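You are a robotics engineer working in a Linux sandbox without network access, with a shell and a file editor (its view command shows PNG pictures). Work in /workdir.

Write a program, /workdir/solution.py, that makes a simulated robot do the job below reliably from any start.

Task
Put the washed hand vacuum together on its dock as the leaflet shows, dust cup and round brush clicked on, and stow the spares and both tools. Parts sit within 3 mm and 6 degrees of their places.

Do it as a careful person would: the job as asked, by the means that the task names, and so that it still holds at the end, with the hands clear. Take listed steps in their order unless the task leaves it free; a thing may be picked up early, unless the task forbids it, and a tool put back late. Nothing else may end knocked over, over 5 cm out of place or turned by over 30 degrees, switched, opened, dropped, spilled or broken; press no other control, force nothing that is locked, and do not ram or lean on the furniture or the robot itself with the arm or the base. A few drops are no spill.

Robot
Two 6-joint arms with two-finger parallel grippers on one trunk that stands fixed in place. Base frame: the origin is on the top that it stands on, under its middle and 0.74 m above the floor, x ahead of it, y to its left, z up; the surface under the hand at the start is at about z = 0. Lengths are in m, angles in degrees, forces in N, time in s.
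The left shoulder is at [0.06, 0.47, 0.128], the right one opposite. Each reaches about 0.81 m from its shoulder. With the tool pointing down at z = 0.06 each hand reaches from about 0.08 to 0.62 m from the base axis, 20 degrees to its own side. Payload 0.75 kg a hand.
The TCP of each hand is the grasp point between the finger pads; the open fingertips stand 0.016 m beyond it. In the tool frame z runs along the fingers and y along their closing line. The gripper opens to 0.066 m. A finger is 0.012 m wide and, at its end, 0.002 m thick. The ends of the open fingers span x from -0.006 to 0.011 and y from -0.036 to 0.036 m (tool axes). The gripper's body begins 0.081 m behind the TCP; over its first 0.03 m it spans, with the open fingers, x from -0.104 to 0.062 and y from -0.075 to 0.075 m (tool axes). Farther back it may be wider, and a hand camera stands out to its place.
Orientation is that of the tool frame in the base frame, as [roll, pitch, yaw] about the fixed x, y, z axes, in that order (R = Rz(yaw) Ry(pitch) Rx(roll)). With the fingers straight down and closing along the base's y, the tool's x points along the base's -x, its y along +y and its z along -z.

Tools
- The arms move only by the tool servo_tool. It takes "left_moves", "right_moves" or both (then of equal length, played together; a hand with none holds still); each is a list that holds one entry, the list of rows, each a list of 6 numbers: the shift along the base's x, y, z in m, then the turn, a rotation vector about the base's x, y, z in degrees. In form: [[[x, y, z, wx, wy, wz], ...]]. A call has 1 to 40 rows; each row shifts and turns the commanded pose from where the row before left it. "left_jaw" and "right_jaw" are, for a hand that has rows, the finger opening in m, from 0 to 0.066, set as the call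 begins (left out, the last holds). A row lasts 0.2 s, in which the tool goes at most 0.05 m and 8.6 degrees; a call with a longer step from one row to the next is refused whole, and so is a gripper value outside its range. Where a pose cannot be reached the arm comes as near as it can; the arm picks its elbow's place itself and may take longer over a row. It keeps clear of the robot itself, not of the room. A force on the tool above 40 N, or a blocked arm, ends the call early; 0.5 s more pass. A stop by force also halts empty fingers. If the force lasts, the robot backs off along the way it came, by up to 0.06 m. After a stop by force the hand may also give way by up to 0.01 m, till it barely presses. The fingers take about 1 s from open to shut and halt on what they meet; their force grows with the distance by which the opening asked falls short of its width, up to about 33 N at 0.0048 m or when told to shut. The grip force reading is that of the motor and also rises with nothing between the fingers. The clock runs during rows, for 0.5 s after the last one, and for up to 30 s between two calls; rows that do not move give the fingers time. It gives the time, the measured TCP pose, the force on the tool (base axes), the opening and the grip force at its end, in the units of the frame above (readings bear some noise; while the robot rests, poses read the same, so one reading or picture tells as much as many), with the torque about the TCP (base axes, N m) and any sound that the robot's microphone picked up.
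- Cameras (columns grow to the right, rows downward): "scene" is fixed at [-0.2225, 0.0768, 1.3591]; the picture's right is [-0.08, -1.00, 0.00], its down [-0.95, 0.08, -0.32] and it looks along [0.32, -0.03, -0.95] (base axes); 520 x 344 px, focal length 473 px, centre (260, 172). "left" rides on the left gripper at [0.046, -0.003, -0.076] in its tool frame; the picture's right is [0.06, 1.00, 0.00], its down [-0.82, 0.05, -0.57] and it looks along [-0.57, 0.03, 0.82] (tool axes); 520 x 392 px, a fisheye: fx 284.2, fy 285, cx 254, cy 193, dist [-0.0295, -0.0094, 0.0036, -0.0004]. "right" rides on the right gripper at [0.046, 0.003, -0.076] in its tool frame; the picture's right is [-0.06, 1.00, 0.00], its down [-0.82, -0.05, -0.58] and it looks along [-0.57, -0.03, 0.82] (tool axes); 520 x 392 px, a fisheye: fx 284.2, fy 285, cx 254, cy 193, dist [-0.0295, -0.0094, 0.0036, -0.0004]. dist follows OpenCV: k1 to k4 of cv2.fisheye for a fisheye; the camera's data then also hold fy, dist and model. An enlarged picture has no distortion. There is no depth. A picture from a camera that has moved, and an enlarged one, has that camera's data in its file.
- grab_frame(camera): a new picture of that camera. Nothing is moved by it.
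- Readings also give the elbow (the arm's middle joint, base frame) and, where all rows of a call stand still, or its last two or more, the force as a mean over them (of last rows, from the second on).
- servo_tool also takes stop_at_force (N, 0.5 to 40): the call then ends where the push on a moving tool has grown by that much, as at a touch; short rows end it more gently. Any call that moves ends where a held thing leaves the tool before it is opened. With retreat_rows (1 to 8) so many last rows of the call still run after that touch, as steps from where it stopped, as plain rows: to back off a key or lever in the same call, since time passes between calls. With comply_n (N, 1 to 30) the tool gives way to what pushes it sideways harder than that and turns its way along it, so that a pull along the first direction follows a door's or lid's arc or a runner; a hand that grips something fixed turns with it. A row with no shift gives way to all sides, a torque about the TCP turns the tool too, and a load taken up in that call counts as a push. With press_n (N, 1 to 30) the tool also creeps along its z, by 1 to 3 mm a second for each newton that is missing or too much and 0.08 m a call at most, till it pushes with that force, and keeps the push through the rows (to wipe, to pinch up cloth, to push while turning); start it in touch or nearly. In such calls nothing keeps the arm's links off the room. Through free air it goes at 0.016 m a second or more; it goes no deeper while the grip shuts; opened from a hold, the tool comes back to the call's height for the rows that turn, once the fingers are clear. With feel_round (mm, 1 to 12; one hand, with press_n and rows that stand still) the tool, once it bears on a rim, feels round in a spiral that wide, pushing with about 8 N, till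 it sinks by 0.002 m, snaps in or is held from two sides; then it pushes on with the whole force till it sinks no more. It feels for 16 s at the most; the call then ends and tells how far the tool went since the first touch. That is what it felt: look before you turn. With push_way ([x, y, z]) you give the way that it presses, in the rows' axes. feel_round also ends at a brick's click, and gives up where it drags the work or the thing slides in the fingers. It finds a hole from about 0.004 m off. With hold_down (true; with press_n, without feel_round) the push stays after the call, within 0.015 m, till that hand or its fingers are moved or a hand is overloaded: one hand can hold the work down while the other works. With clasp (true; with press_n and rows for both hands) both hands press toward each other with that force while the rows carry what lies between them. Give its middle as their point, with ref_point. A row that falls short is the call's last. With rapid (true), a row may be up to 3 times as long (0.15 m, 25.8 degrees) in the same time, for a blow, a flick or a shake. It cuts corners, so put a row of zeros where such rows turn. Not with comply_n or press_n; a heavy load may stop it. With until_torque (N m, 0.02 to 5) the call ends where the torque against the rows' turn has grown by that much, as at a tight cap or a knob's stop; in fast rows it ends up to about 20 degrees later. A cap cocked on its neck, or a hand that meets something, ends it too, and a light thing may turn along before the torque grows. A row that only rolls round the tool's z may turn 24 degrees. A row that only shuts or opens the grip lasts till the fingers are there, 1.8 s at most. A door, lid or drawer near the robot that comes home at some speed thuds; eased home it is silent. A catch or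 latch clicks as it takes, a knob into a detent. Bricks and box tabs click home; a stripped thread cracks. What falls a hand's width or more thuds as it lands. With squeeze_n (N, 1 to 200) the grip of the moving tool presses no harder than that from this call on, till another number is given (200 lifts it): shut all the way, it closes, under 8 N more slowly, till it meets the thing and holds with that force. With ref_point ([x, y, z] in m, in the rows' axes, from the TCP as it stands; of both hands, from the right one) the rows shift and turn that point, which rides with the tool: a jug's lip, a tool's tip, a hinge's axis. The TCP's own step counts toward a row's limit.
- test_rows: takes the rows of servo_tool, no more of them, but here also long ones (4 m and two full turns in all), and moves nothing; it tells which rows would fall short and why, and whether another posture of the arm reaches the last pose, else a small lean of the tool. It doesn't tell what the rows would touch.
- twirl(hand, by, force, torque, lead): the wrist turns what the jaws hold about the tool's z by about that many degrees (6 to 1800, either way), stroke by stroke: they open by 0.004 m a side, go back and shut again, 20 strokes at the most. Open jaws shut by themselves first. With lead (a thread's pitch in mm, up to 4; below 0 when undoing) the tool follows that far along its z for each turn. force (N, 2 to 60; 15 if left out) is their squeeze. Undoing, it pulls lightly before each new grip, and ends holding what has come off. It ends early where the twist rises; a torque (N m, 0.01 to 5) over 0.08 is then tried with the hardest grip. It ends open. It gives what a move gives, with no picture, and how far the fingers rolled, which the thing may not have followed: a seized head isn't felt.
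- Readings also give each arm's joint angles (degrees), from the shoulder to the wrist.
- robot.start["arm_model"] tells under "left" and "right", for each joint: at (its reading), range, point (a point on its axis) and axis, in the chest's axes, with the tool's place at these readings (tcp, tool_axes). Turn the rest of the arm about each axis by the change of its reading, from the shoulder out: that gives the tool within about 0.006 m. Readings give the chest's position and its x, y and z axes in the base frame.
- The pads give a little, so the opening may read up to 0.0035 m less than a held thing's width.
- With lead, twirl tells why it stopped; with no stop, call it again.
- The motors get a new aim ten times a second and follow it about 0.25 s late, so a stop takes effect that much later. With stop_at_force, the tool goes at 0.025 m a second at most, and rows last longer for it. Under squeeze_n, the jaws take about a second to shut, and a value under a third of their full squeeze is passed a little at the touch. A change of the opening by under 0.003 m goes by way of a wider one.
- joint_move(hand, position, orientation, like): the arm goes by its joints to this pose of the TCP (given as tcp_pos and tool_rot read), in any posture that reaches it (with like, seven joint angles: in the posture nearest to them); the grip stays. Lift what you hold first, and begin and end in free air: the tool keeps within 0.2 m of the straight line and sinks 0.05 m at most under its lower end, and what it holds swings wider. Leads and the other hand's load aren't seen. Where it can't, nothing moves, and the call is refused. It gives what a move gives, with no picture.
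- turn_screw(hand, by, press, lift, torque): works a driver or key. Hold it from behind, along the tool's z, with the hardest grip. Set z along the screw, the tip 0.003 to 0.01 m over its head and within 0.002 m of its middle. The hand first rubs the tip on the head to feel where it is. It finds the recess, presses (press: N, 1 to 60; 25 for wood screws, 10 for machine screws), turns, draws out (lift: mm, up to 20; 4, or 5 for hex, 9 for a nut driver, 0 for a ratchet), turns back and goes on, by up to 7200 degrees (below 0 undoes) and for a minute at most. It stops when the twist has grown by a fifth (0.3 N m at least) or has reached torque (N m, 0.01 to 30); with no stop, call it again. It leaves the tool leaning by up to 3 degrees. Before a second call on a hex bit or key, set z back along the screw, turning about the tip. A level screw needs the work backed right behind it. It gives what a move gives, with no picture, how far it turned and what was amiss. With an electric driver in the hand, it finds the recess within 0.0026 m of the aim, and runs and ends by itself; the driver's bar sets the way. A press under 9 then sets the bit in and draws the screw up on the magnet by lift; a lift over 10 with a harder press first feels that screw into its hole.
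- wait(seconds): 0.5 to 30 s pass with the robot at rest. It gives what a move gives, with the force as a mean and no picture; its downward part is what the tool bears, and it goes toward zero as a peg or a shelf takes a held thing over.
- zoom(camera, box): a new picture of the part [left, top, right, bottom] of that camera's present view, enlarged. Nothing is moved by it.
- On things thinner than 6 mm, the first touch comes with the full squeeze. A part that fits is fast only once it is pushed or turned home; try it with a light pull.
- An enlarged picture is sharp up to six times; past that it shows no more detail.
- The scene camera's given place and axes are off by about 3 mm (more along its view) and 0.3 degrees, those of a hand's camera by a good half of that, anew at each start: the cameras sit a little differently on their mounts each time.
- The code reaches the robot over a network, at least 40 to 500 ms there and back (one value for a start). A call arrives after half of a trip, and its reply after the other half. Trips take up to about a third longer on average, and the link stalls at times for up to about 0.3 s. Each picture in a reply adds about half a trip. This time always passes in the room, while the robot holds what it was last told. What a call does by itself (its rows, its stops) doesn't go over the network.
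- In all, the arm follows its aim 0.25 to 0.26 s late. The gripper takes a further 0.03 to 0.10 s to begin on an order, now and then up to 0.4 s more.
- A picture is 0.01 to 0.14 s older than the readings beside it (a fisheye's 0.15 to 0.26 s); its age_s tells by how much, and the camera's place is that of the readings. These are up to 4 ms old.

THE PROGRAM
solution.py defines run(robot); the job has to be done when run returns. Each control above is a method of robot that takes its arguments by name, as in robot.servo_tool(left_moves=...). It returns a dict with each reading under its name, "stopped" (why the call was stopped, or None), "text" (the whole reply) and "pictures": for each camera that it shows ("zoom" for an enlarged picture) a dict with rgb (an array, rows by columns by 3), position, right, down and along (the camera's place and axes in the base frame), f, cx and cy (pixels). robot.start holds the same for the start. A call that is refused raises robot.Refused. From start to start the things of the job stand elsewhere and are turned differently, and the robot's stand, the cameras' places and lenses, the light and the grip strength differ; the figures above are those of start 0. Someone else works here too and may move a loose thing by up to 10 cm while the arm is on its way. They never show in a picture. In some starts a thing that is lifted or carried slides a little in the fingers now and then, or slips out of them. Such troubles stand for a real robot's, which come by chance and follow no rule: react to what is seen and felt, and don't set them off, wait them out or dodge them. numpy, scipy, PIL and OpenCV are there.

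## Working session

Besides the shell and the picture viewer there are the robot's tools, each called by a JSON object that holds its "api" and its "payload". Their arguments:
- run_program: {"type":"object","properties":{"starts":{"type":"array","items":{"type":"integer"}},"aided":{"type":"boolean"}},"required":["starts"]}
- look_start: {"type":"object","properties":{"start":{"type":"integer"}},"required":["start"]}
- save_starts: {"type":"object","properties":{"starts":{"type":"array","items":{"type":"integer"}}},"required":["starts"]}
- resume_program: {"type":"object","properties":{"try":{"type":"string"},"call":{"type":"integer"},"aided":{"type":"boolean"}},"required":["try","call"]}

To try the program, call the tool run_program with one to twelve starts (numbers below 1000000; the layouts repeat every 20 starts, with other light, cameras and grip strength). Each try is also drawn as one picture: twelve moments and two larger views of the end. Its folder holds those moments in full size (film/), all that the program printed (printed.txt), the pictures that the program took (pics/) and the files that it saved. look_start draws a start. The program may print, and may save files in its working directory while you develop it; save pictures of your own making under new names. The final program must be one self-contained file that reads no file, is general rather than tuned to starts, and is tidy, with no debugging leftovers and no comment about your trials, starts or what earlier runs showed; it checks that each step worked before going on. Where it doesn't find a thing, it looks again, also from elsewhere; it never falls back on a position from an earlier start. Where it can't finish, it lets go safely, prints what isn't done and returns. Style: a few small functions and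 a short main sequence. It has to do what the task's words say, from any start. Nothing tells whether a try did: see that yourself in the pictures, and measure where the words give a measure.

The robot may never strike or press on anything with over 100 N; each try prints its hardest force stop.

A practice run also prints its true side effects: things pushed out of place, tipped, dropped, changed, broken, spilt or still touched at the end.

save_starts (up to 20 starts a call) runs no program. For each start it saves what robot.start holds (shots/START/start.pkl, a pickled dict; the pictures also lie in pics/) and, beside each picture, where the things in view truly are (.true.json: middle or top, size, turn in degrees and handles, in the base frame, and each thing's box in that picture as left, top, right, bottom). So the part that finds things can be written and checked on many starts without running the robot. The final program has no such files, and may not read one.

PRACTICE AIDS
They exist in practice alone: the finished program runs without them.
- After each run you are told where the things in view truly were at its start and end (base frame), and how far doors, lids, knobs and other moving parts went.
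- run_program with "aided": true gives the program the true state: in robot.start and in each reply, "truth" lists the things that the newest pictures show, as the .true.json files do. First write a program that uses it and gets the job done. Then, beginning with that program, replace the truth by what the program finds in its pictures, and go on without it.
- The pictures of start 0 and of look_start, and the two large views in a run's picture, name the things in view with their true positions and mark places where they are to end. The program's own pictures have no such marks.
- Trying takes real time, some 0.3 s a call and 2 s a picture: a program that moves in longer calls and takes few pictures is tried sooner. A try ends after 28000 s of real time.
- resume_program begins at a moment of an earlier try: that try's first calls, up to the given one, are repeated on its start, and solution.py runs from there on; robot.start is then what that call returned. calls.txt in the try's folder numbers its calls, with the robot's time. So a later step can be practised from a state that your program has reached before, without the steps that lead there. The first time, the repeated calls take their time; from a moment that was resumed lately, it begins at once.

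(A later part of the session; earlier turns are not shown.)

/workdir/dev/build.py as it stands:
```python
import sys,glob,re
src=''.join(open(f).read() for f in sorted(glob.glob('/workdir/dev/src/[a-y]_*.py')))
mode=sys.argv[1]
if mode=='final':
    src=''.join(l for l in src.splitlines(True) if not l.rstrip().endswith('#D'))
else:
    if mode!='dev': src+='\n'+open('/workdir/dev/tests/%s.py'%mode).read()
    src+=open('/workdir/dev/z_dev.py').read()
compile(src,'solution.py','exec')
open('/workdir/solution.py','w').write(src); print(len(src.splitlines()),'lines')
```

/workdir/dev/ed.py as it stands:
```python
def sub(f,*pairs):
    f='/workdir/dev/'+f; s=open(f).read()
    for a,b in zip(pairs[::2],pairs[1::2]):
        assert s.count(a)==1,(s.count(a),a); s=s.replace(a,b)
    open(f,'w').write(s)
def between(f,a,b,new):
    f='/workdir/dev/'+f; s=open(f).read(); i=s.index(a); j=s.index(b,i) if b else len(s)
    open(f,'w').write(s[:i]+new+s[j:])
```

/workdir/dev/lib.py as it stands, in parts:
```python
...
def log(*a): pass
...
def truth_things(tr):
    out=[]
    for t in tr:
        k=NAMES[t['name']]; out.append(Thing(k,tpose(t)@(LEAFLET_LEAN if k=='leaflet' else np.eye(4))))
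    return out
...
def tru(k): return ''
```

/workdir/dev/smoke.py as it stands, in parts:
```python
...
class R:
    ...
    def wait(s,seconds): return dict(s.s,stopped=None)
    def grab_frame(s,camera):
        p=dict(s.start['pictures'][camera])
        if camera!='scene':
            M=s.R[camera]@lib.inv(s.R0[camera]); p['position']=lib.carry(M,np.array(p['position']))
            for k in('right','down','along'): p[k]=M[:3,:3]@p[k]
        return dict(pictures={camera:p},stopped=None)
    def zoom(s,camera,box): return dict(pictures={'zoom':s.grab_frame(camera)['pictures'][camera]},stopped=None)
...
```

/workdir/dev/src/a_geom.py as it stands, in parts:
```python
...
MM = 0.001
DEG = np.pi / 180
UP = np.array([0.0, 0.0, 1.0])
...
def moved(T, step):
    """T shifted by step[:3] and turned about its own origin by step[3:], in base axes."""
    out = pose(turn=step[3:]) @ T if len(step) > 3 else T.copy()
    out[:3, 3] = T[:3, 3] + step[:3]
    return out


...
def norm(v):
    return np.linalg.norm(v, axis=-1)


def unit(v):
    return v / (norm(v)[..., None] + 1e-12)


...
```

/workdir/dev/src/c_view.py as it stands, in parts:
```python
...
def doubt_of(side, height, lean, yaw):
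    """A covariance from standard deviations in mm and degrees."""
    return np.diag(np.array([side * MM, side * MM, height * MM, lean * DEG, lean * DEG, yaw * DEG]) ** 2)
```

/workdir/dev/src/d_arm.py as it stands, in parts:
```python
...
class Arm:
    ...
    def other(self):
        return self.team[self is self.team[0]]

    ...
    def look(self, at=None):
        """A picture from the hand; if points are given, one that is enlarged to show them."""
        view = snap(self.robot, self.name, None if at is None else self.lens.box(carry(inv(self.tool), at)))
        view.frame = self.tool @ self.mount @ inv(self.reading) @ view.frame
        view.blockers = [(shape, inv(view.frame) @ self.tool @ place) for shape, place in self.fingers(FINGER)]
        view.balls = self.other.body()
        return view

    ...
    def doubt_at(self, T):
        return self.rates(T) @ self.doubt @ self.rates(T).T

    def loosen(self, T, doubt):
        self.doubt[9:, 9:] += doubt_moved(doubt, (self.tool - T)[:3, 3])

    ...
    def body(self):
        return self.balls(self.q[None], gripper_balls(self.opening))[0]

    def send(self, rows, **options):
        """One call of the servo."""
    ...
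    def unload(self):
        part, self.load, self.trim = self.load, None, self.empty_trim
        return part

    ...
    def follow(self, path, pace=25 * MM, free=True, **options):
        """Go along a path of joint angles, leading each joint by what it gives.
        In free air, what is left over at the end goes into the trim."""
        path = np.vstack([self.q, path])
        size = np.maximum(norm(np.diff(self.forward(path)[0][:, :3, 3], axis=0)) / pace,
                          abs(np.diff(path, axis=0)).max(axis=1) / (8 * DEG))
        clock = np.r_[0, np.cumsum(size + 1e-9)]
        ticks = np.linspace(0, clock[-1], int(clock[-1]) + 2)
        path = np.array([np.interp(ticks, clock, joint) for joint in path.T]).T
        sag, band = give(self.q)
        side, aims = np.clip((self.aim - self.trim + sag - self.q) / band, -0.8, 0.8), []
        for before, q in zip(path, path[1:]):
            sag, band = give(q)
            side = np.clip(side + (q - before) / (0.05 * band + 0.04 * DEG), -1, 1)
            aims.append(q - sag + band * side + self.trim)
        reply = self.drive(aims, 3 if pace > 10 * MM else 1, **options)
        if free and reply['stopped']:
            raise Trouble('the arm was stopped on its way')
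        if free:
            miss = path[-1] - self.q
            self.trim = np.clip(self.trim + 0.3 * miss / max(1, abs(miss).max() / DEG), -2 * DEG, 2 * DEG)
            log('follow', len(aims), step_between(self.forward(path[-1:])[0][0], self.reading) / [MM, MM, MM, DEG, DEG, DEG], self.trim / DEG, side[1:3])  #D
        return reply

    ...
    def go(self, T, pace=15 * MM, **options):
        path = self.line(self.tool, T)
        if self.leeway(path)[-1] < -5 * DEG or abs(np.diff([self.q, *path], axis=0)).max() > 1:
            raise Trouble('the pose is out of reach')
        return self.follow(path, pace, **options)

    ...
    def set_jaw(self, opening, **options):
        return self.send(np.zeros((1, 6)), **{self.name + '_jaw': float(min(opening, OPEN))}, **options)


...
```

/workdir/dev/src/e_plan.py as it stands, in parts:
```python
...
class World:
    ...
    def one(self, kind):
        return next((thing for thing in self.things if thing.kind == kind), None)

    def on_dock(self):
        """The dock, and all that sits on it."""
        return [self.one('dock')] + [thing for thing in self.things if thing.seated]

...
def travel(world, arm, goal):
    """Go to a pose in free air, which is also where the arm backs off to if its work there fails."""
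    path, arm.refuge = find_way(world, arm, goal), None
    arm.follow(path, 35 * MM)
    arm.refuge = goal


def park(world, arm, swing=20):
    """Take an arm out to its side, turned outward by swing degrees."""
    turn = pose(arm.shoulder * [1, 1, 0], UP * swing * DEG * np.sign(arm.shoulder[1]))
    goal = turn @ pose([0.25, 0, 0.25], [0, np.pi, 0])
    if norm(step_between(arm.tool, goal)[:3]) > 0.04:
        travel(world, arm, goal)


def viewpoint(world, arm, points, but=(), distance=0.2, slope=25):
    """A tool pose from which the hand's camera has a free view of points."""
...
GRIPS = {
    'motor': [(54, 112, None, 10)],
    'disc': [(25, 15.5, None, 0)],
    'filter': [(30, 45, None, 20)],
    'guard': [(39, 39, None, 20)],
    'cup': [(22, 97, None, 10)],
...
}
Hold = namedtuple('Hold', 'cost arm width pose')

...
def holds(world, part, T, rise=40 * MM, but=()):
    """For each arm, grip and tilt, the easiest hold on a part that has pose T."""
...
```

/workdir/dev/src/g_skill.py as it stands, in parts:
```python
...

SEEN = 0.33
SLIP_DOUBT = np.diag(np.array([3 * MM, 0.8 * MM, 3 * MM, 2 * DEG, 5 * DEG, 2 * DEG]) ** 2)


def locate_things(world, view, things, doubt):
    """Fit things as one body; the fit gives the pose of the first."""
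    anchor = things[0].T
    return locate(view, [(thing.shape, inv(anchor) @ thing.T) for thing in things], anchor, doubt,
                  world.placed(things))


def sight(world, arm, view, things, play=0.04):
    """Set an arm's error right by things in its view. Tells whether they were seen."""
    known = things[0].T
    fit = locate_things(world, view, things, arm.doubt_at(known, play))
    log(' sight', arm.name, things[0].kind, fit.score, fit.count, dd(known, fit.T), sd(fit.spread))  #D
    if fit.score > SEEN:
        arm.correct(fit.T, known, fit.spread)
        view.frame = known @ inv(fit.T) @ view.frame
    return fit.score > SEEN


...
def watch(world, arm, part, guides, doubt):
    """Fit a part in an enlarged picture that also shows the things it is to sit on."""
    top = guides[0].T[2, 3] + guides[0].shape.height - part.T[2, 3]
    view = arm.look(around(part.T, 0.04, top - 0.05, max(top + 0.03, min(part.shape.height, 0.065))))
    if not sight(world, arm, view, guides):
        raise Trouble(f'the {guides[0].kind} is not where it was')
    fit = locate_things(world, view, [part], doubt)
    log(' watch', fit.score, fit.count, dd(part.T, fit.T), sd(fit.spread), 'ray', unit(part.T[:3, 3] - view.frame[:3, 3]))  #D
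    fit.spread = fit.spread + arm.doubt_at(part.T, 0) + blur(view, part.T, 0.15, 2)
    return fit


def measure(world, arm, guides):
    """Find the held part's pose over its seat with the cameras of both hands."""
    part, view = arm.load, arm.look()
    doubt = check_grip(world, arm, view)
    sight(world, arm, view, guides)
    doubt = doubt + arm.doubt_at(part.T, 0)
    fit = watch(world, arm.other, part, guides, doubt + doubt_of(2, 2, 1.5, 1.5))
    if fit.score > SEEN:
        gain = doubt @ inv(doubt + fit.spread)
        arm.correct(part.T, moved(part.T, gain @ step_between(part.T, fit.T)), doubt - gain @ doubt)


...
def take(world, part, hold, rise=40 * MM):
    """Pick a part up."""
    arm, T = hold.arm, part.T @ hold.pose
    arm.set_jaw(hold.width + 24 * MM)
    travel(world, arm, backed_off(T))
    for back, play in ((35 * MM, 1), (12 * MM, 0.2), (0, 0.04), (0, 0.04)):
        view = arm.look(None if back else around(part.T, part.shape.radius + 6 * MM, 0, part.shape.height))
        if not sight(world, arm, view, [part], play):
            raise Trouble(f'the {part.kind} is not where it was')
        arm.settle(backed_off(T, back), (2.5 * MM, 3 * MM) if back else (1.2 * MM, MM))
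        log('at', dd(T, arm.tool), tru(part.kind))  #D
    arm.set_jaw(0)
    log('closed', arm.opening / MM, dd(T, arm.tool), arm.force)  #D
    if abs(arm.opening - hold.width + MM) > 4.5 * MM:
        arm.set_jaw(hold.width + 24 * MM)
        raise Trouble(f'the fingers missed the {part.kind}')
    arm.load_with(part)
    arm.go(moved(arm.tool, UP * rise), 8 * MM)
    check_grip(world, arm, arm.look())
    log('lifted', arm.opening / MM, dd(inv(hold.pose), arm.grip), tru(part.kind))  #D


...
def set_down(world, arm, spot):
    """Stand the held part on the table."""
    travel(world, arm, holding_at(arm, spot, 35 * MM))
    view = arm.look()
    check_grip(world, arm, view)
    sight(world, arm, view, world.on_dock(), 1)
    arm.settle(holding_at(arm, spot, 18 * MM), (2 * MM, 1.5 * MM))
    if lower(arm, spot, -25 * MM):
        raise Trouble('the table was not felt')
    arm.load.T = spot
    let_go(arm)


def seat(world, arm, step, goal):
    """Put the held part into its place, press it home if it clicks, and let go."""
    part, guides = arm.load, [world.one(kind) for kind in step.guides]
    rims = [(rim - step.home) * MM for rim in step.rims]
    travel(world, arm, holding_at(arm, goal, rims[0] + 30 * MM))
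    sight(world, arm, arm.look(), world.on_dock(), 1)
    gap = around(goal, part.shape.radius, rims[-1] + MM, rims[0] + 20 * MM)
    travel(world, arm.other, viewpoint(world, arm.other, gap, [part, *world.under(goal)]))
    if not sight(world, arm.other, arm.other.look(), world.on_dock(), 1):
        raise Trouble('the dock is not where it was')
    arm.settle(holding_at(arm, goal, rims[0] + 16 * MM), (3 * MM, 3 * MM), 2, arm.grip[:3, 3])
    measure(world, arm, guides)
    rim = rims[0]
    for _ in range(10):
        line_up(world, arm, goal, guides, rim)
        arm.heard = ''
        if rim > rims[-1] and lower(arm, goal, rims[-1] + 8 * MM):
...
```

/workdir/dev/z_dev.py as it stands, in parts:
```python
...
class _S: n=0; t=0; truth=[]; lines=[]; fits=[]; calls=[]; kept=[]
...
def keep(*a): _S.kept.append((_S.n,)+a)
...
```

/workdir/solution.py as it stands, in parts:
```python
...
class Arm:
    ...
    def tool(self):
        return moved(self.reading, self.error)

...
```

View /tmp/m.png

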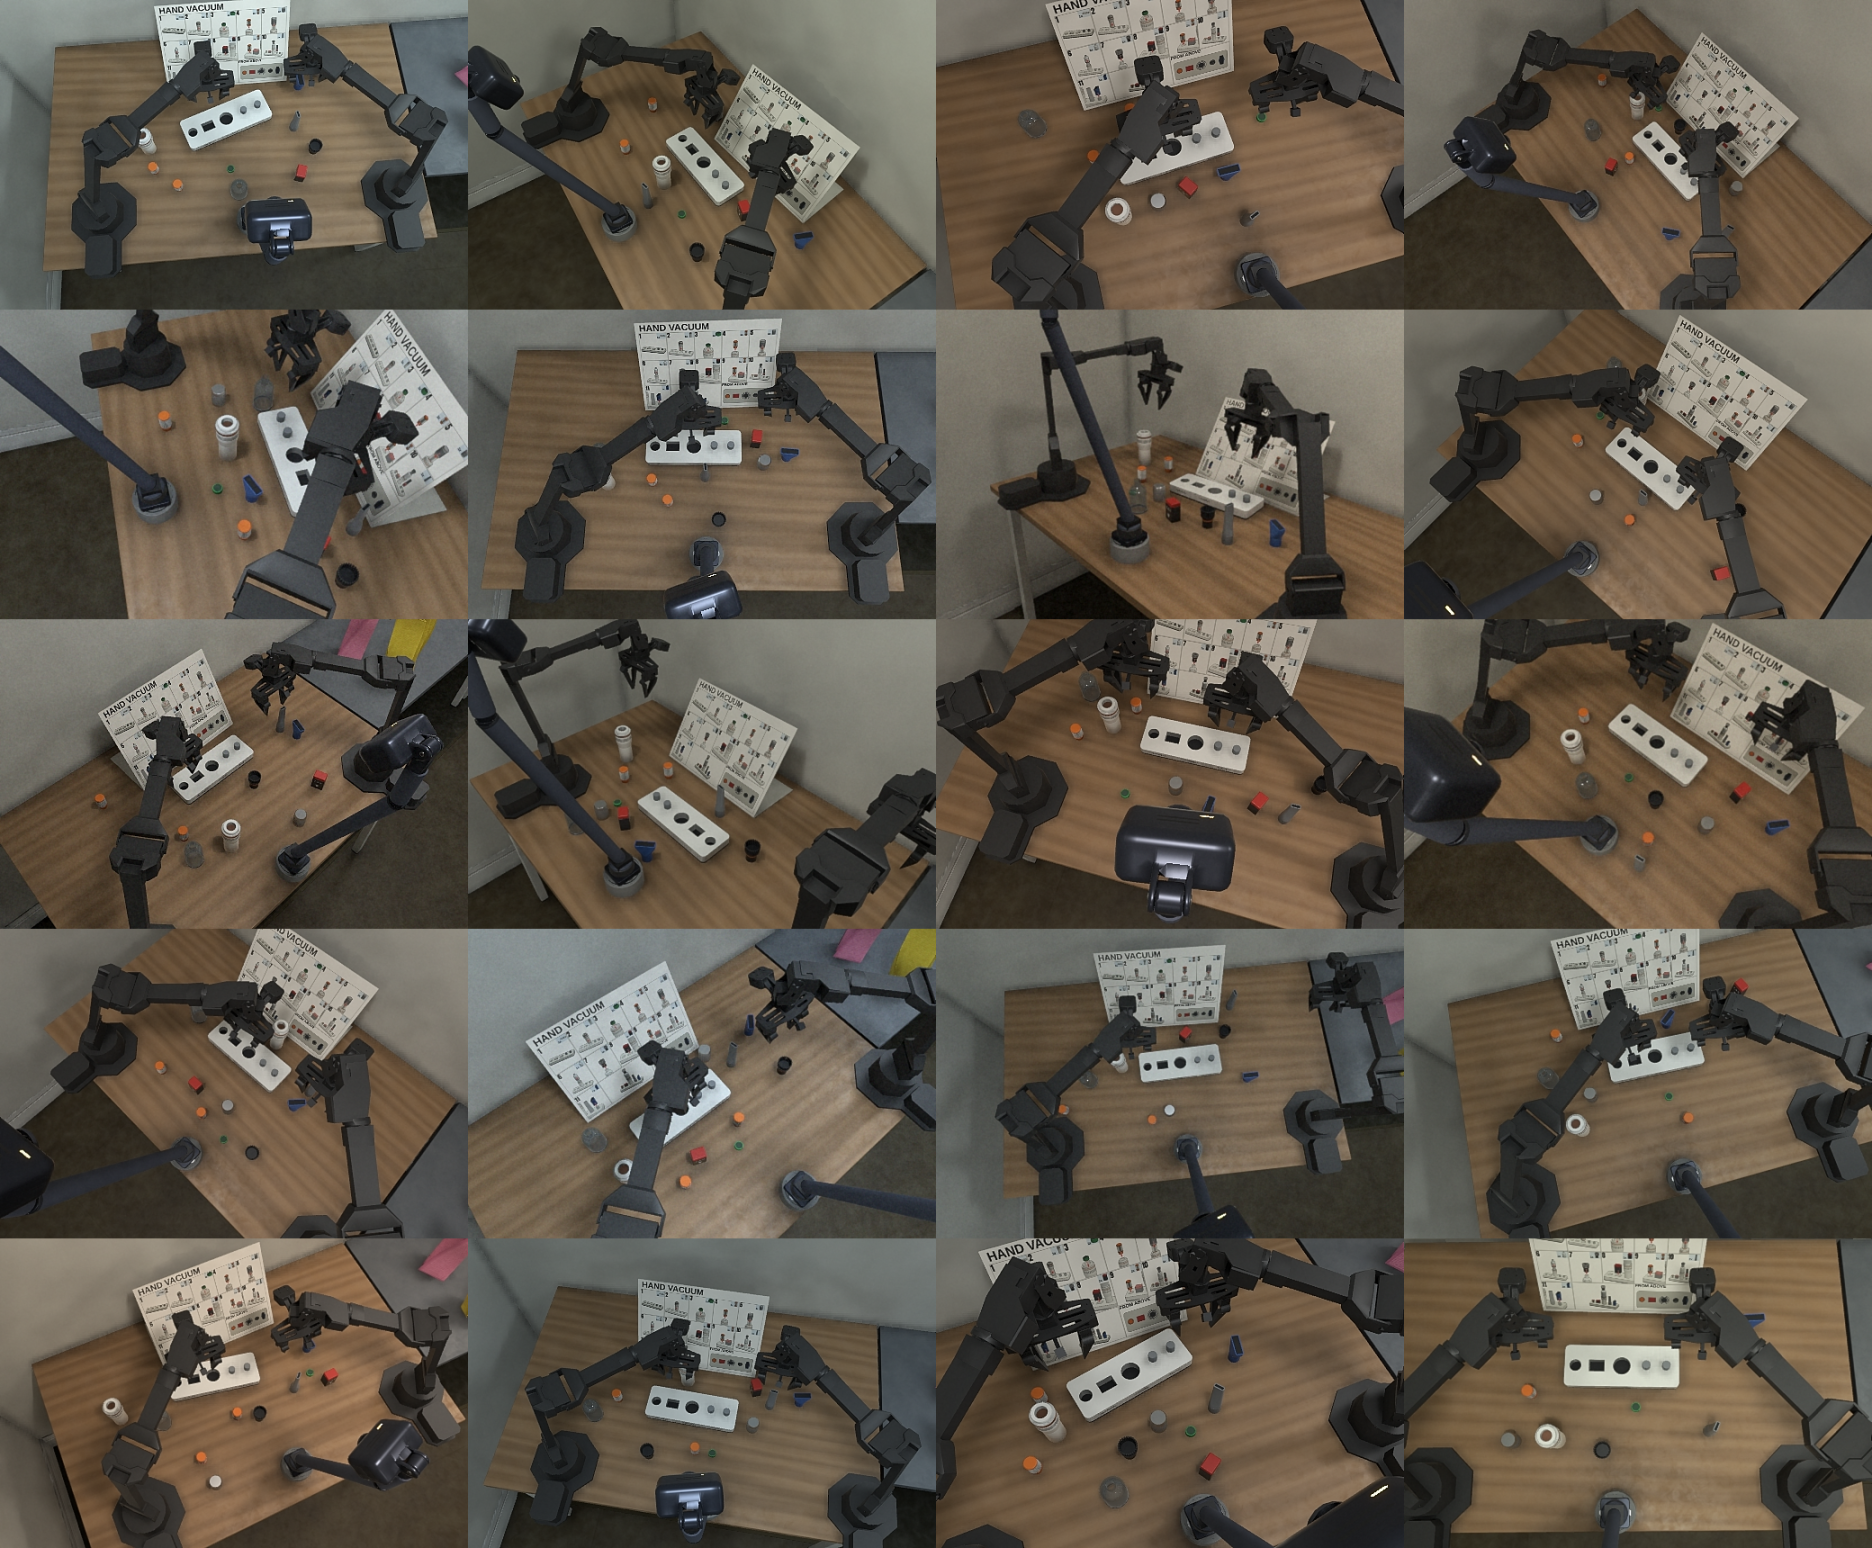

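View /tmp/m2.png

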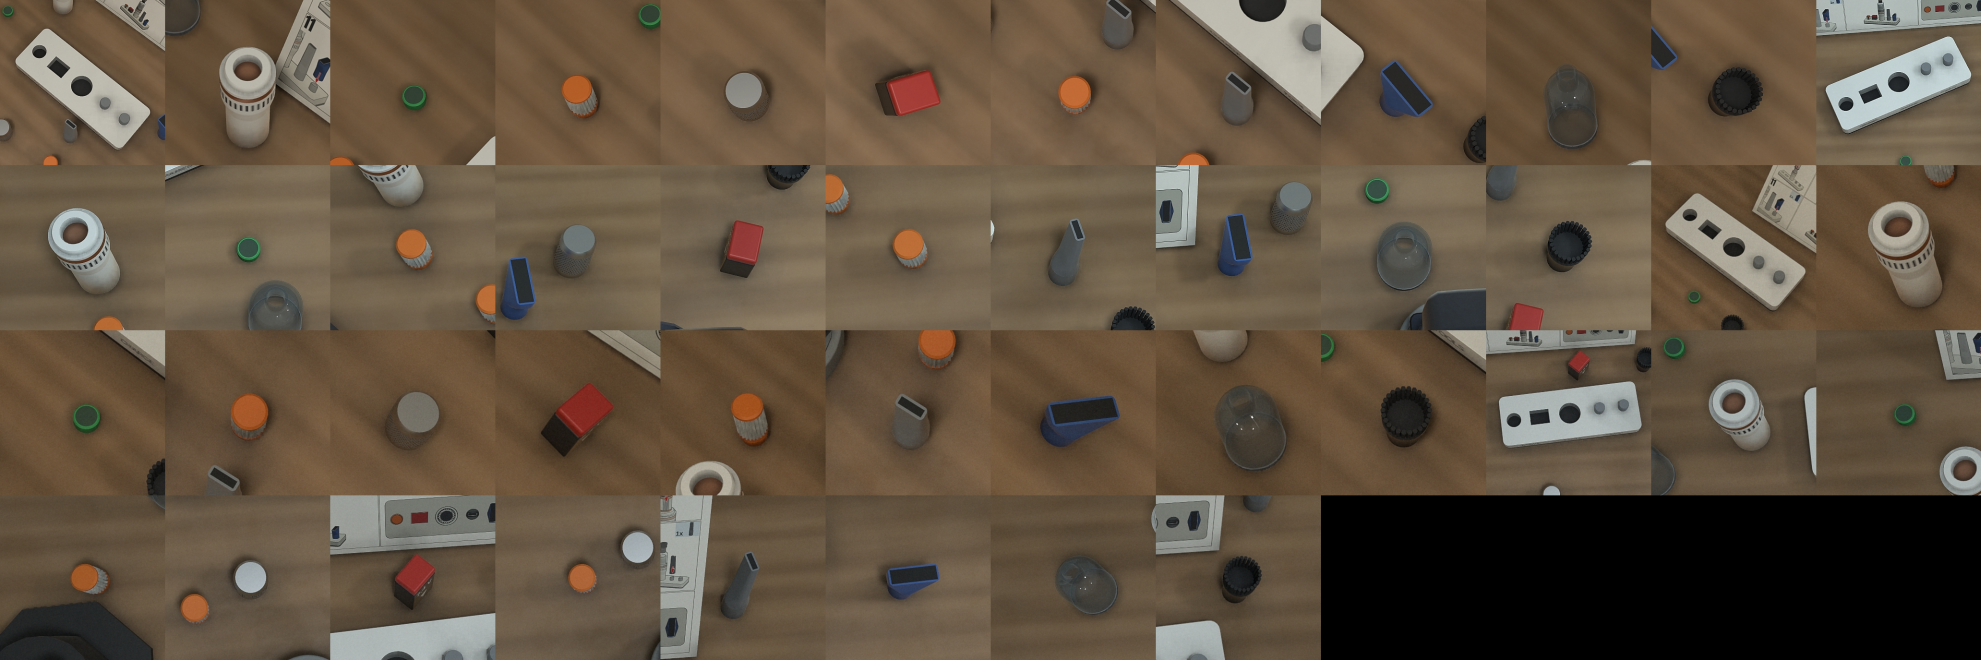

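```bash
cd /workdir/dev; cat > /tmp/e.py <<'E'
import sys; sys.path.insert(0,'/workdir/dev')
from ed import *
sub('src/d_arm.py','-2 * DEG, 2 * DEG)\n            log','-3 * DEG, 3 * DEG)\n            log')
sub('src/g_skill.py',
'SEEN = 0.33\n','SEEN = 0.33\nSLACK, FIRST_SLACK = doubt_of(0.7, 0.7, 0.25, 0.25), doubt_of(4, 2, 0.5, 2)\n',
'things, play=0.04):','things, slack=SLACK):',
'    fit = locate_things(world, view, things, arm.doubt_at(known, play))','    arm.loosen(known, slack)\n    fit = locate_things(world, view, things, arm.doubt_at(known))',
'fit.spread + arm.doubt_at(part.T, 0)','fit.spread + arm.doubt_at(part.T)',
'    doubt = doubt + arm.doubt_at(part.T, 0)\n','    arm.loosen(part.T, doubt)\n    doubt = arm.doubt_at(part.T)\n',
'for back, play in ((35 * MM, 1), (12 * MM, 0.2), (0, 0.04), (0, 0.04)):','for back, slack in ((35 * MM, FIRST_SLACK), (12 * MM, 4 * SLACK), (0, SLACK), (0, SLACK)):',
'[part], play):','[part], slack):',
'    sight(world, arm, view, world.on_dock(), 1)','    sight(world, arm, view, world.on_dock(), FIRST_SLACK)',
'    sight(world, arm, arm.look(), world.on_dock(), 1)','    sight(world, arm, arm.look(), world.on_dock(), FIRST_SLACK)',
'arm.other.look(), world.on_dock(), 1)','arm.other.look(), world.on_dock(), FIRST_SLACK)',
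'    arm.set_jaw(0)\n',"    arm.set_jaw(0, squeeze_n=SQUEEZE.get(part.kind, 200))\n",
)
sub('src/e_plan.py',"'motor': [(54, 112, None, 10)]","'motor': [(54, 106, None, 10)]","Hold = namedtuple","SQUEEZE = {'disc': 11}\nHold = namedtuple")
E
python3 /tmp/e.py
cat > tests/collect.py <<'E'
def mosaic(w,tag):
    for arm in w.arms: park(w,arm)
    w.robot.grab_frame(camera='scene'); keep(tag,_S.truth,[a.body() for a in w.arms])
    for y in range(6):
        for x in range(6):
            w.robot.zoom(camera='scene',box=[min(x*87,433),min(y*57,286),min(x*87,433)+87,min(y*57,286)+58])
def run(robot):
    w=World(robot); w.things=truth_things(_S.truth)
    for arm in w.arms: park(w,arm)
    robot.grab_frame(camera='scene')
    w.things+=[t for t in truth_things(_S.truth) if min(norm((o.T-t.T)[:3,3]) for o in w.things)>0.01 and sum(o.kind==t.kind for o in w.things)<1+(t.kind=='filter')]
    mosaic(w,'before')
    for arm in w.arms:
        s=np.sign(arm.shoulder[1])
        for x,y in((0.42,0.22),(0.3,0.05),(0.12,0.1)):
            try:
                travel(w,arm,viewpoint(w,arm,np.array([[x,y*s,0.03]]),w.things,0.34,55)); v=arm.look(); keep('hand',_S.truth,arm.name,v.frame.copy())
                sight(w,arm,v,w.on_dock(),FIRST_SLACK); log('error',arm.error[:6]/DEG,arm.error[6:12]/MM,arm.error[12:]/DEG)
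            except Trouble as e: log('TROUBLE',e)
        park(w,arm)
    rng=np.random.default_rng(int(abs(w.arms[0].shoulder[1]*1e6+w.one('dock').T[0,3]*1e5)))
    kinds=list(rng.permutation(list(GRIPS))[:3])
    for kind in kinds:
        try:
            robot.grab_frame(camera='scene')
            for t in truth_things(_S.truth):
                old=min([o for o in w.things if o.kind==t.kind]or[t],key=lambda o:norm((o.T-t.T)[:3,3])); old.T=t.T
            part=w.one(kind)
            if part is None: continue
            h=min(holds(w,part,part.T),key=lambda h:h.cost); arm=h.arm
            take(w,part,h); up=rng.uniform(0.02,0.16)
            arm.go(moved(arm.tool,UP*up)); arm.unload()
            d=unit((np.array([0.25,0,0])-arm.tool[:3,3])*[1,1,0])*0.012
            arm.send([[*d,0,0,0]]*4,**{arm.name+'_jaw':0.066}); arm.aim=arm.q
            park(w,arm); robot.wait(seconds=3); robot.grab_frame(camera='scene'); log('DROP',up+0.04,part.T[:3,3]/MM,tru(kind))
            robot.wait(seconds=10); robot.grab_frame(camera='scene'); log('LATER',tru(kind))
        except Trouble as e:
            log('TROUBLE',e)
            for arm in w.arms:
                if arm.refuge is not None: arm.go(arm.refuge,8*MM)
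                park(w,arm)
    keep('kinds',kinds)
    mosaic(w,'after')
E
python3 build.py collect && python3 smoke.py 0 && grep -c . /tmp/smoke/log.txt && grep -E "TROUBLE|viewpoint|Error" /tmp/smoke/log.txt; cat /workdir/shots/0/pics/000_scene.true.json | head -c 1200
```

```text
1190 lines
calls 178 sim 94 real 2 cpu 3
198
40 t7 viewpoint (0, 0, 0, 0) 0.00 0.00
42 t9 viewpoint (0, 0, 0, 0) 0.00 0.00
44 t10 viewpoint (0, 0, 0, 0) 0.00 0.00
47 t15 viewpoint (0, 0, 0, 0) 0.00 0.00
49 t17 viewpoint (0, 0, 0, 0) 0.00 0.00
51 t19 viewpoint (0, 0, 0, 0) 0.00 0.00
{"time_s": 0.0, "things": [{"name": "charging dock", "centre": [0.348, 0.055, 0.026], "size": [0.3, 0.11, 0.052], "yaw": -70.0, "tilt": 0, "foot_top_z": [0.0, 0.052], "box": [200, 100, 302, 168]}, {"name": "motor unit", "centre": [0.271, 0.321, 0.067], "size": [0.054, 0.054, 0.133], "yaw": -169.0, "tilt": 0, "foot_top_z": [0.0, 0.133], "box": [154, 142, 174, 172]}, {"name": "scent disc", "centre": [0.177, 0.055, 0.006], "size": [0.025, 0.025, 0.012], "yaw": 124.0, "tilt": 0, "foot_top_z": [0.0, 0.012], "box": [252, 183, 260, 192]}, {"name": "pleated filter", "centre": [0.192, 0.304, 0.028], "size": [0.03, 0.03, 0.055], "yaw": 110.0, "tilt": 0, "foot_top_z": [0.0, 0.055], "box": [164, 180, 177, 194]}, {"name": "mesh guard", "centre": [0.512, -0.278, 0.026], "size": [0.039, 0.039, 0.052], "yaw": 123.0, "tilt": 0, "foot_top_z": [0.0, 0.052]}, {"name": "spare battery", "centre": [0.135, -0.169, 0.031], "size": [0.04, 0.03, 0.062], "yaw": -19.0, "tilt": 0, "foot_top_z": [0.0, 0.062], "box": [326, 182, 342, 203]}, {"name": "pleated filter", "centre": [0.128, 0.228, 0.028], "size": [0.03, 0.03, 0.055], "yaw": 161.0, "tilt": 0, "foot_top_z": [0.0, 0.055], "box": [192, 199, 204, 213]}, {"na
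```

{"api": "run_program", "payload": {"starts": [20,21,22,23,24,25,26,27,28,49], "aided": true}}

```text
start 20: the program ran to its end; ended at 132 s after 138 calls; force stops 0; side effects: none; picture: runs/016_start20/film.png
truly, at the start (base frame, m): charging dock middle [0.348, 0.055, 0.026], turned -70.0 degrees; motor unit middle [0.271, 0.321, 0.067], turned -169.0 degrees; scent disc middle [0.177, 0.055, 0.006], turned 124.0 degrees; pleated filter middle [0.192, 0.304, 0.028], turned 110.0 degrees; mesh guard middle [0.512, -0.278, 0.026], turned 123.0 degrees; spare battery middle [0.135, -0.169, 0.031], turned -19.0 degrees; pleated filter middle [0.128, 0.228, 0.028], turned 161.0 degrees; crevice tool middle [0.308, -0.173, 0.058], turned 11.0 degrees; upholstery tool middle [0.463, -0.209, 0.03], turned -88.0 degrees; dust cup middle [0.098, 0.034, 0.053], turned -85.0 degrees; round dusting brush middle [0.221, -0.228, 0.028], turned -166.0 degrees; leaflet middle [0.583, 0.04, 0.133], turned -90.0 degrees
truly, at the end (base frame, m): charging dock middle [0.348, 0.055, 0.026], turned -70.0 degrees; motor unit middle [0.271, 0.321, 0.067], turned -169.0 degrees; scent disc middle [0.177, 0.062, 0.006], turned 127.0 degrees; pleated filter middle [0.192, 0.304, 0.028], turned 110.0 degrees; mesh guard middle [0.579, -0.301, 0.026], turned 128.0 degrees; spare battery middle [0.135, -0.169, 0.031], turned -19.0 degrees; pleated filter middle [0.128, 0.228, 0.028], turned 161.0 degrees; crevice tool middle [0.308, -0.173, 0.058], turned 11.0 degrees; upholstery tool middle [0.463, -0.208, 0.03], turned -88.0 degrees; dust cup middle [0.098, 0.034, 0.053], turned -85.0 degrees; round dusting brush middle [0.221, -0.228, 0.028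], turned -166.0 degrees
calls 138 sim 127 real 163 cpu 6

start 21: the program ran to its end; ended at 161 s after 157 calls; force stops 0; side effects: none; picture: runs/016_start21/film.png
truly, at the start (base frame, m): charging dock middle [0.33, 0.05, 0.026], turned -86.0 degrees; motor unit middle [0.186, 0.061, 0.067], turned -115.0 degrees; scent disc middle [0.178, -0.065, 0.006], turned -32.0 degrees; pleated filter middle [0.139, 0.244, 0.028], turned 131.0 degrees; mesh guard middle [0.305, -0.256, 0.026], turned 91.0 degrees; spare battery middle [0.34, -0.167, 0.031], turned 76.0 degrees; pleated filter middle [0.308, 0.364, 0.028], turned -179.0 degrees; crevice tool middle [0.108, 0.022, 0.058], turned 103.0 degrees; upholstery tool middle [0.426, -0.334, 0.03], turned -113.0 degrees; dust cup middle [0.488, 0.221, 0.053], turned 102.0 degrees; round dusting brush middle [0.147, -0.207, 0.028], turned 42.0 degrees; leaflet middle [0.546, -0.066, 0.133], turned -83.0 degrees
truly, at the end (base frame, m): charging dock middle [0.33, 0.05, 0.026], turned -86.0 degrees; motor unit middle [0.186, 0.061, 0.067], turned -115.0 degrees; scent disc middle [0.178, -0.065, 0.006], turned -32.0 degrees; pleated filter middle [0.139, 0.244, 0.028], turned 131.0 degrees; mesh guard middle [0.305, -0.256, 0.026], turned 91.0 degrees; spare battery middle [0.34, -0.167, 0.031], turned 76.0 degrees; pleated filter middle [0.308, 0.364, 0.028], turned -179.0 degrees; crevice tool middle [0.15, 0.109, 0.012], turned 152.0 degrees; upholstery tool middle [0.426, -0.334, 0.03], turned -113.0 degrees; dust cup middle [0.496, 0.295, 0.027], turned 173.0 degrees; round dusting brush middle [0.148, -0.207, 0.028], turned 43.0 degrees
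calls 157 sim 157 real 191 cpu 7

start 22: the program ran to its end; ended at 169 s after 158 calls; force stops 0; side effects: none; picture: runs/016_start22/film.png
truly, at the start (base frame, m): charging dock middle [0.352, 0.112, 0.026], turned -87.0 degrees; motor unit middle [0.218, 0.276, 0.067], turned 2.0 degrees; scent disc middle [0.378, -0.139, 0.006], turned 21.0 degrees; pleated filter middle [0.375, 0.309, 0.028], turned -118.0 degrees; mesh guard middle [0.225, 0.182, 0.026], turned 108.0 degrees; spare battery middle [0.241, 0.102, 0.031], turned 34.0 degrees; pleated filter middle [0.472, 0.191, 0.028], turned 76.0 degrees; crevice tool middle [0.129, -0.019, 0.058], turned -68.0 degrees; upholstery tool middle [0.253, -0.004, 0.03], turned 0.0 degrees; dust cup middle [0.503, 0.443, 0.053], turned 11.0 degrees; round dusting brush middle [0.454, -0.211, 0.028], turned -12.0 degrees; leaflet middle [0.618, 0.103, 0.133], turned -89.0 degrees
truly, at the end (base frame, m): charging dock middle [0.352, 0.112, 0.026], turned -87.0 degrees; motor unit middle [0.218, 0.276, 0.067], turned 2.0 degrees; scent disc middle [0.378, -0.139, 0.006], turned 21.0 degrees; pleated filter middle [0.375, 0.309, 0.028], turned -118.0 degrees; mesh guard middle [0.225, 0.182, 0.026], turned 109.0 degrees; spare battery middle [0.263, 0.02, 0.015], turned -58.0 degrees; pleated filter middle [0.472, 0.191, 0.028], turned 76.0 degrees; crevice tool middle [0.067, 0.067, 0.012], turned -160.0 degrees; upholstery tool middle [0.297, -0.098, 0.015], turned 78.0 degrees; dust cup middle [0.503, 0.443, 0.053], turned 11.0 degrees; round dusting brush middle [0.454, -0.211, 0.028], turned -12.0 degrees
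calls 158 sim 164 real 193 cpu 7

start 23: the program ran to its end; ended at 169 s after 162 calls; force stops 0; side effects: none; picture: runs/016_start23/film.png
truly, at the start (base frame, m): charging dock middle [0.334, -0.06, 0.026], turned -90.0 degrees; motor unit middle [0.366, 0.159, 0.067], turned -124.0 degrees; scent disc middle [0.445, 0.13, 0.006], turned -98.0 degrees; pleated filter middle [0.225, 0.034, 0.028], turned 153.0 degrees; mesh guard middle [0.432, -0.283, 0.026], turned -143.0 degrees; spare battery middle [0.156, 0.049, 0.031], turned 25.0 degrees; pleated filter middle [0.35, 0.348, 0.028], turned -63.0 degrees; crevice tool middle [0.295, -0.368, 0.058], turned 112.0 degrees; upholstery tool middle [0.157, -0.255, 0.03], turned -141.0 degrees; dust cup middle [0.192, 0.203, 0.053], turned -158.0 degrees; round dusting brush middle [0.441, 0.012, 0.028], turned -174.0 degrees; leaflet middle [0.583, -0.06, 0.133], turned -90.0 degrees
truly, at the end (base frame, m): charging dock middle [0.334, -0.06, 0.026], turned -90.0 degrees; motor unit middle [0.366, 0.159, 0.067], turned -124.0 degrees; scent disc middle [0.445, 0.13, 0.006], turned -98.0 degrees; pleated filter middle [0.233, 0.042, 0.028], turned 141.0 degrees; mesh guard middle [0.574, -0.301, 0.026], turned -53.0 degrees; spare battery middle [0.156, 0.049, 0.031], turned 25.0 degrees; pleated filter middle [0.35, 0.348, 0.028], turned -63.0 degrees; crevice tool middle [0.34, -0.285, 0.012], turned 161.0 degrees; upholstery tool middle [0.157, -0.255, 0.03], turned -141.0 degrees; dust cup middle [0.192, 0.203, 0.053], turned -158.0 degrees; round dusting brush middle [0.441, 0.012, 0.028], turned -174.0 degrees
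calls 162 sim 163 real 201 cpu 7

start 24: the program ran to its end; ended at 170 s after 158 calls; force stops 0; side effects: none; picture: runs/016_start24/film.png
truly, at the start (base frame, m): charging dock middle [0.353, 0.026, 0.026], turned 89.0 degrees; motor unit middle [0.199, 0.092, 0.067], turned 23.0 degrees; scent disc middle [0.148, 0.0, 0.006], turned 162.0 degrees; pleated filter middle [0.064, 0.219, 0.028], turned -149.0 degrees; mesh guard middle [0.221, 0.272, 0.026], turned 77.0 degrees; spare battery middle [0.32, -0.203, 0.031], turned 130.0 degrees; pleated filter middle [0.176, -0.13, 0.028], turned -96.0 degrees; crevice tool middle [0.418, -0.183, 0.058], turned -156.0 degrees; upholstery tool middle [0.221, -0.041, 0.03], turned 18.0 degrees; dust cup middle [0.336, 0.23, 0.053], turned -25.0 degrees; round dusting brush middle [0.347, -0.286, 0.028], turned -131.0 degrees; leaflet middle [0.564, 0.016, 0.133], turned -92.0 degrees
truly, at the end (base frame, m): charging dock middle [0.353, 0.026, 0.026], turned 89.0 degrees; motor unit middle [0.132, 0.176, 0.026], turned 40.0 degrees; scent disc middle [0.148, 0.0, 0.006], turned 162.0 degrees; pleated filter middle [-0.047, 0.239, 0.015], turned 52.0 degrees; mesh guard middle [0.221, 0.272, 0.026], turned 77.0 degrees; spare battery middle [0.32, -0.203, 0.031], turned 130.0 degrees; pleated filter middle [0.176, -0.13, 0.028], turned -96.0 degrees; crevice tool middle [0.418, -0.183, 0.058], turned -155.0 degrees; upholstery tool middle [0.221, -0.041, 0.03], turned 18.0 degrees; dust cup middle [0.336, 0.23, 0.053], turned -25.0 degrees; round dusting brush middle [0.669, -0.265, 0.02], turned -97.0 degrees
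calls 158 sim 163 real 203 cpu 7

start 25: the program ran to its end; ended at 189 s after 166 calls; force stops 0; side effects: none; picture: runs/016_start25/film.png
truly, at the start (base frame, m): charging dock middle [0.334, 0.04, 0.026], turned -90.0 degrees; motor unit middle [0.219, 0.308, 0.067], turned 1.0 degrees; scent disc middle [0.432, -0.059, 0.006], turned 61.0 degrees; pleated filter middle [0.158, 0.117, 0.028], turned 169.0 degrees; mesh guard middle [0.284, -0.18, 0.026], turned -130.0 degrees; spare battery middle [0.36, -0.157, 0.031], turned -7.0 degrees; pleated filter middle [0.223, 0.167, 0.028], turned 151.0 degrees; crevice tool middle [0.241, 0.004, 0.058], turned 6.0 degrees; upholstery tool middle [0.309, -0.256, 0.03], turned -5.0 degrees; dust cup middle [0.305, 0.326, 0.053], turned -70.0 degrees; round dusting brush middle [0.1, -0.037, 0.028], turned -96.0 degrees; leaflet middle [0.573, -0.004, 0.133], turned -88.0 degrees
truly, at the end (base frame, m): charging dock middle [0.334, 0.04, 0.026], turned -90.0 degrees; motor unit middle [0.219, 0.308, 0.067], turned 1.0 degrees; scent disc middle [0.409, -0.075, 0.006], turned -8.0 degrees; pleated filter middle [0.158, 0.117, 0.028], turned 169.0 degrees; mesh guard middle [0.284, -0.18, 0.026], turned -130.0 degrees; spare battery middle [0.361, -0.158, 0.031], turned -8.0 degrees; pleated filter middle [0.223, 0.167, 0.028], turned 151.0 degrees; crevice tool middle [0.237, 0.066, 0.012], turned 15.0 degrees; upholstery tool middle [0.309, -0.256, 0.03], turned -5.0 degrees; dust cup middle [0.305, 0.326, 0.053], turned -70.0 degrees; round dusting brush middle [0.1, -0.037, 0.028], turned -96.0 degrees
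calls 166 sim 182 real 206 cpu 7

start 26: the program ran to its end; ended at 194 s after 159 calls; force stops 0; side effects: none; picture: runs/016_start26/film.png
truly, at the start (base frame, m): charging dock middle [0.385, 0.049, 0.026], turned -83.0 degrees; motor unit middle [0.411, 0.429, 0.067], turned -81.0 degrees; scent disc middle [0.217, 0.261, 0.006], turned -89.0 degrees; pleated filter middle [0.43, 0.316, 0.028], turned 50.0 degrees; mesh guard middle [0.253, 0.17, 0.026], turned -54.0 degrees; spare battery middle [0.199, 0.049, 0.031], turned 74.0 degrees; pleated filter middle [0.301, 0.314, 0.028], turned 4.0 degrees; crevice tool middle [0.221, -0.139, 0.058], turned 173.0 degrees; upholstery tool middle [0.307, -0.233, 0.03], turned -29.0 degrees; dust cup middle [0.16, 0.162, 0.053], turned 26.0 degrees; round dusting brush middle [0.244, -0.046, 0.028], turned 80.0 degrees; leaflet middle [0.576, 0.015, 0.133], turned -90.0 degrees
truly, at the end (base frame, m): charging dock middle [0.385, 0.049, 0.026], turned -83.0 degrees; motor unit middle [0.411, 0.429, 0.067], turned -81.0 degrees; scent disc middle [0.217, 0.261, 0.006], turned -89.0 degrees; pleated filter middle [0.43, 0.316, 0.028], turned 50.0 degrees; mesh guard middle [0.302, 0.08, 0.019], turned -160.0 degrees; spare battery middle [0.265, -0.015, 0.015], turned -55.0 degrees; pleated filter middle [0.301, 0.314, 0.028], turned 4.0 degrees; crevice tool middle [0.221, -0.139, 0.058], turned 173.0 degrees; upholstery tool middle [0.307, -0.233, 0.03], turned -29.0 degrees; dust cup middle [0.159, 0.163, 0.053], turned 26.0 degrees; round dusting brush middle [0.241, -0.094, 0.028], turned 83.0 degrees
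calls 159 sim 182 real 227 cpu 7

start 27: the program ran to its end; ended at 192 s after 161 calls; force stops 0; side effects: none; picture: runs/016_start27/film.png
truly, at the start (base frame, m): charging dock middle [0.345, 0.02, 0.026], turned -91.0 degrees; motor unit middle [0.477, 0.181, 0.067], turned -154.0 degrees; scent disc middle [0.384, 0.269, 0.006], turned -24.0 degrees; pleated filter middle [0.264, 0.256, 0.028], turned -69.0 degrees; mesh guard middle [0.164, 0.089, 0.026], turned 160.0 degrees; spare battery middle [0.222, -0.334, 0.031], turned -35.0 degrees; pleated filter middle [0.173, -0.037, 0.028], turned 155.0 degrees; crevice tool middle [0.249, -0.027, 0.058], turned 89.0 degrees; upholstery tool middle [0.384, -0.18, 0.03], turned -13.0 degrees; dust cup middle [0.535, 0.331, 0.053], turned 59.0 degrees; round dusting brush middle [0.399, -0.27, 0.028], turned -89.0 degrees; leaflet middle [0.633, -0.01, 0.133], turned -90.0 degrees
truly, at the end (base frame, m): charging dock middle [0.345, 0.02, 0.026], turned -91.0 degrees; motor unit middle [0.477, 0.181, 0.067], turned -154.0 degrees; scent disc middle [0.387, 0.268, 0.006], turned -18.0 degrees; pleated filter middle [0.264, 0.256, 0.028], turned -69.0 degrees; mesh guard middle [0.164, 0.089, 0.026], turned 160.0 degrees; spare battery middle [0.226, -0.339, 0.031], turned -30.0 degrees; pleated filter middle [0.173, -0.037, 0.028], turned 155.0 degrees; crevice tool middle [0.249, -0.027, 0.058], turned 89.0 degrees; upholstery tool middle [0.384, -0.18, 0.03], turned -13.0 degrees; dust cup middle [0.474, 0.301, 0.027], turned 118.0 degrees; round dusting brush middle [0.399, -0.27, 0.028], turned -89.0 degrees
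calls 161 sim 179 real 220 cpu 7

start 28: the program ran to its end; ended at 187 s after 155 calls; force stops 0; side effects: none; picture: runs/016_start28/film.png
truly, at the start (base frame, m): charging dock middle [0.425, -0.053, 0.026], turned -90.0 degrees; motor unit middle [0.169, 0.091, 0.067], turned -46.0 degrees; scent disc middle [0.401, 0.264, 0.006], turned -60.0 degrees; pleated filter middle [0.557, 0.302, 0.028], turned -68.0 degrees; mesh guard middle [0.088, -0.127, 0.026], turned 123.0 degrees; spare battery middle [0.14, -0.278, 0.031], turned 20.0 degrees; pleated filter middle [0.29, 0.178, 0.028], turned -108.0 degrees; crevice tool middle [0.398, -0.362, 0.058], turned -92.0 degrees; upholstery tool middle [0.335, -0.385, 0.03], turned 73.0 degrees; dust cup middle [0.213, 0.2, 0.053], turned 114.0 degrees; round dusting brush middle [0.286, -0.119, 0.028], turned 48.0 degrees; leaflet middle [0.621, -0.036, 0.133], turned -87.0 degrees
truly, at the end (base frame, m): charging dock middle [0.425, -0.053, 0.026], turned -90.0 degrees; motor unit middle [0.169, 0.091, 0.067], turned -46.0 degrees; scent disc middle [0.401, 0.264, 0.006], turned -60.0 degrees; pleated filter middle [0.557, 0.302, 0.028], turned -68.0 degrees; mesh guard middle [0.088, -0.127, 0.026], turned 123.0 degrees; spare battery middle [0.143, -0.276, 0.031], turned 21.0 degrees; pleated filter middle [0.29, 0.178, 0.028], turned -108.0 degrees; crevice tool middle [0.386, -0.313, 0.012], turned 20.0 degrees; upholstery tool middle [0.425, -0.277, 0.015], turned 107.0 degrees; dust cup middle [0.213, 0.2, 0.053], turned 114.0 degrees; round dusting brush middle [0.286, -0.119, 0.028], turned 48.0 degrees
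calls 155 sim 174 real 214 cpu 7

start 49: the program ran to its end; ended at 190 s after 166 calls; force stops 0; side effects: none; picture: runs/016_start49/film.png
truly, at the start (base frame, m): charging dock middle [0.239, 0.045, 0.026], turned 90.0 degrees; motor unit middle [0.308, 0.426, 0.067], turned 111.0 degrees; scent disc middle [0.15, 0.254, 0.006], turned -129.0 degrees; pleated filter middle [0.234, 0.33, 0.028], turned 14.0 degrees; mesh guard middle [0.088, 0.243, 0.026], turned 12.0 degrees; spare battery middle [0.116, 0.162, 0.031], turned 56.0 degrees; pleated filter middle [0.355, 0.244, 0.028], turned 124.0 degrees; crevice tool middle [0.356, -0.002, 0.058], turned -96.0 degrees; upholstery tool middle [0.088, 0.02, 0.03], turned 41.0 degrees; dust cup middle [0.007, 0.251, 0.053], turned -29.0 degrees; round dusting brush middle [0.298, -0.18, 0.028], turned 172.0 degrees; leaflet middle [0.52, 0.12, 0.133], turned -92.0 degrees
truly, at the end (base frame, m): charging dock middle [0.239, 0.045, 0.026], turned 90.0 degrees; motor unit middle [0.308, 0.426, 0.067], turned 111.0 degrees; scent disc middle [0.15, 0.254, 0.006], turned -129.0 degrees; pleated filter middle [0.133, 0.212, 0.015], turned -23.0 degrees; mesh guard middle [0.036, 0.081, 0.019], turned -11.0 degrees; spare battery middle [0.116, 0.161, 0.031], turned 58.0 degrees; pleated filter middle [0.355, 0.244, 0.028], turned 124.0 degrees; crevice tool middle [0.356, -0.002, 0.058], turned -96.0 degrees; upholstery tool middle [0.072, -0.051, 0.015], turned -107.0 degrees; dust cup middle [0.007, 0.251, 0.053], turned -29.0 degrees; round dusting brush middle [0.298, -0.18, 0.028], turned 172.0 degrees
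calls 166 sim 182 real 224 cpu 7
```

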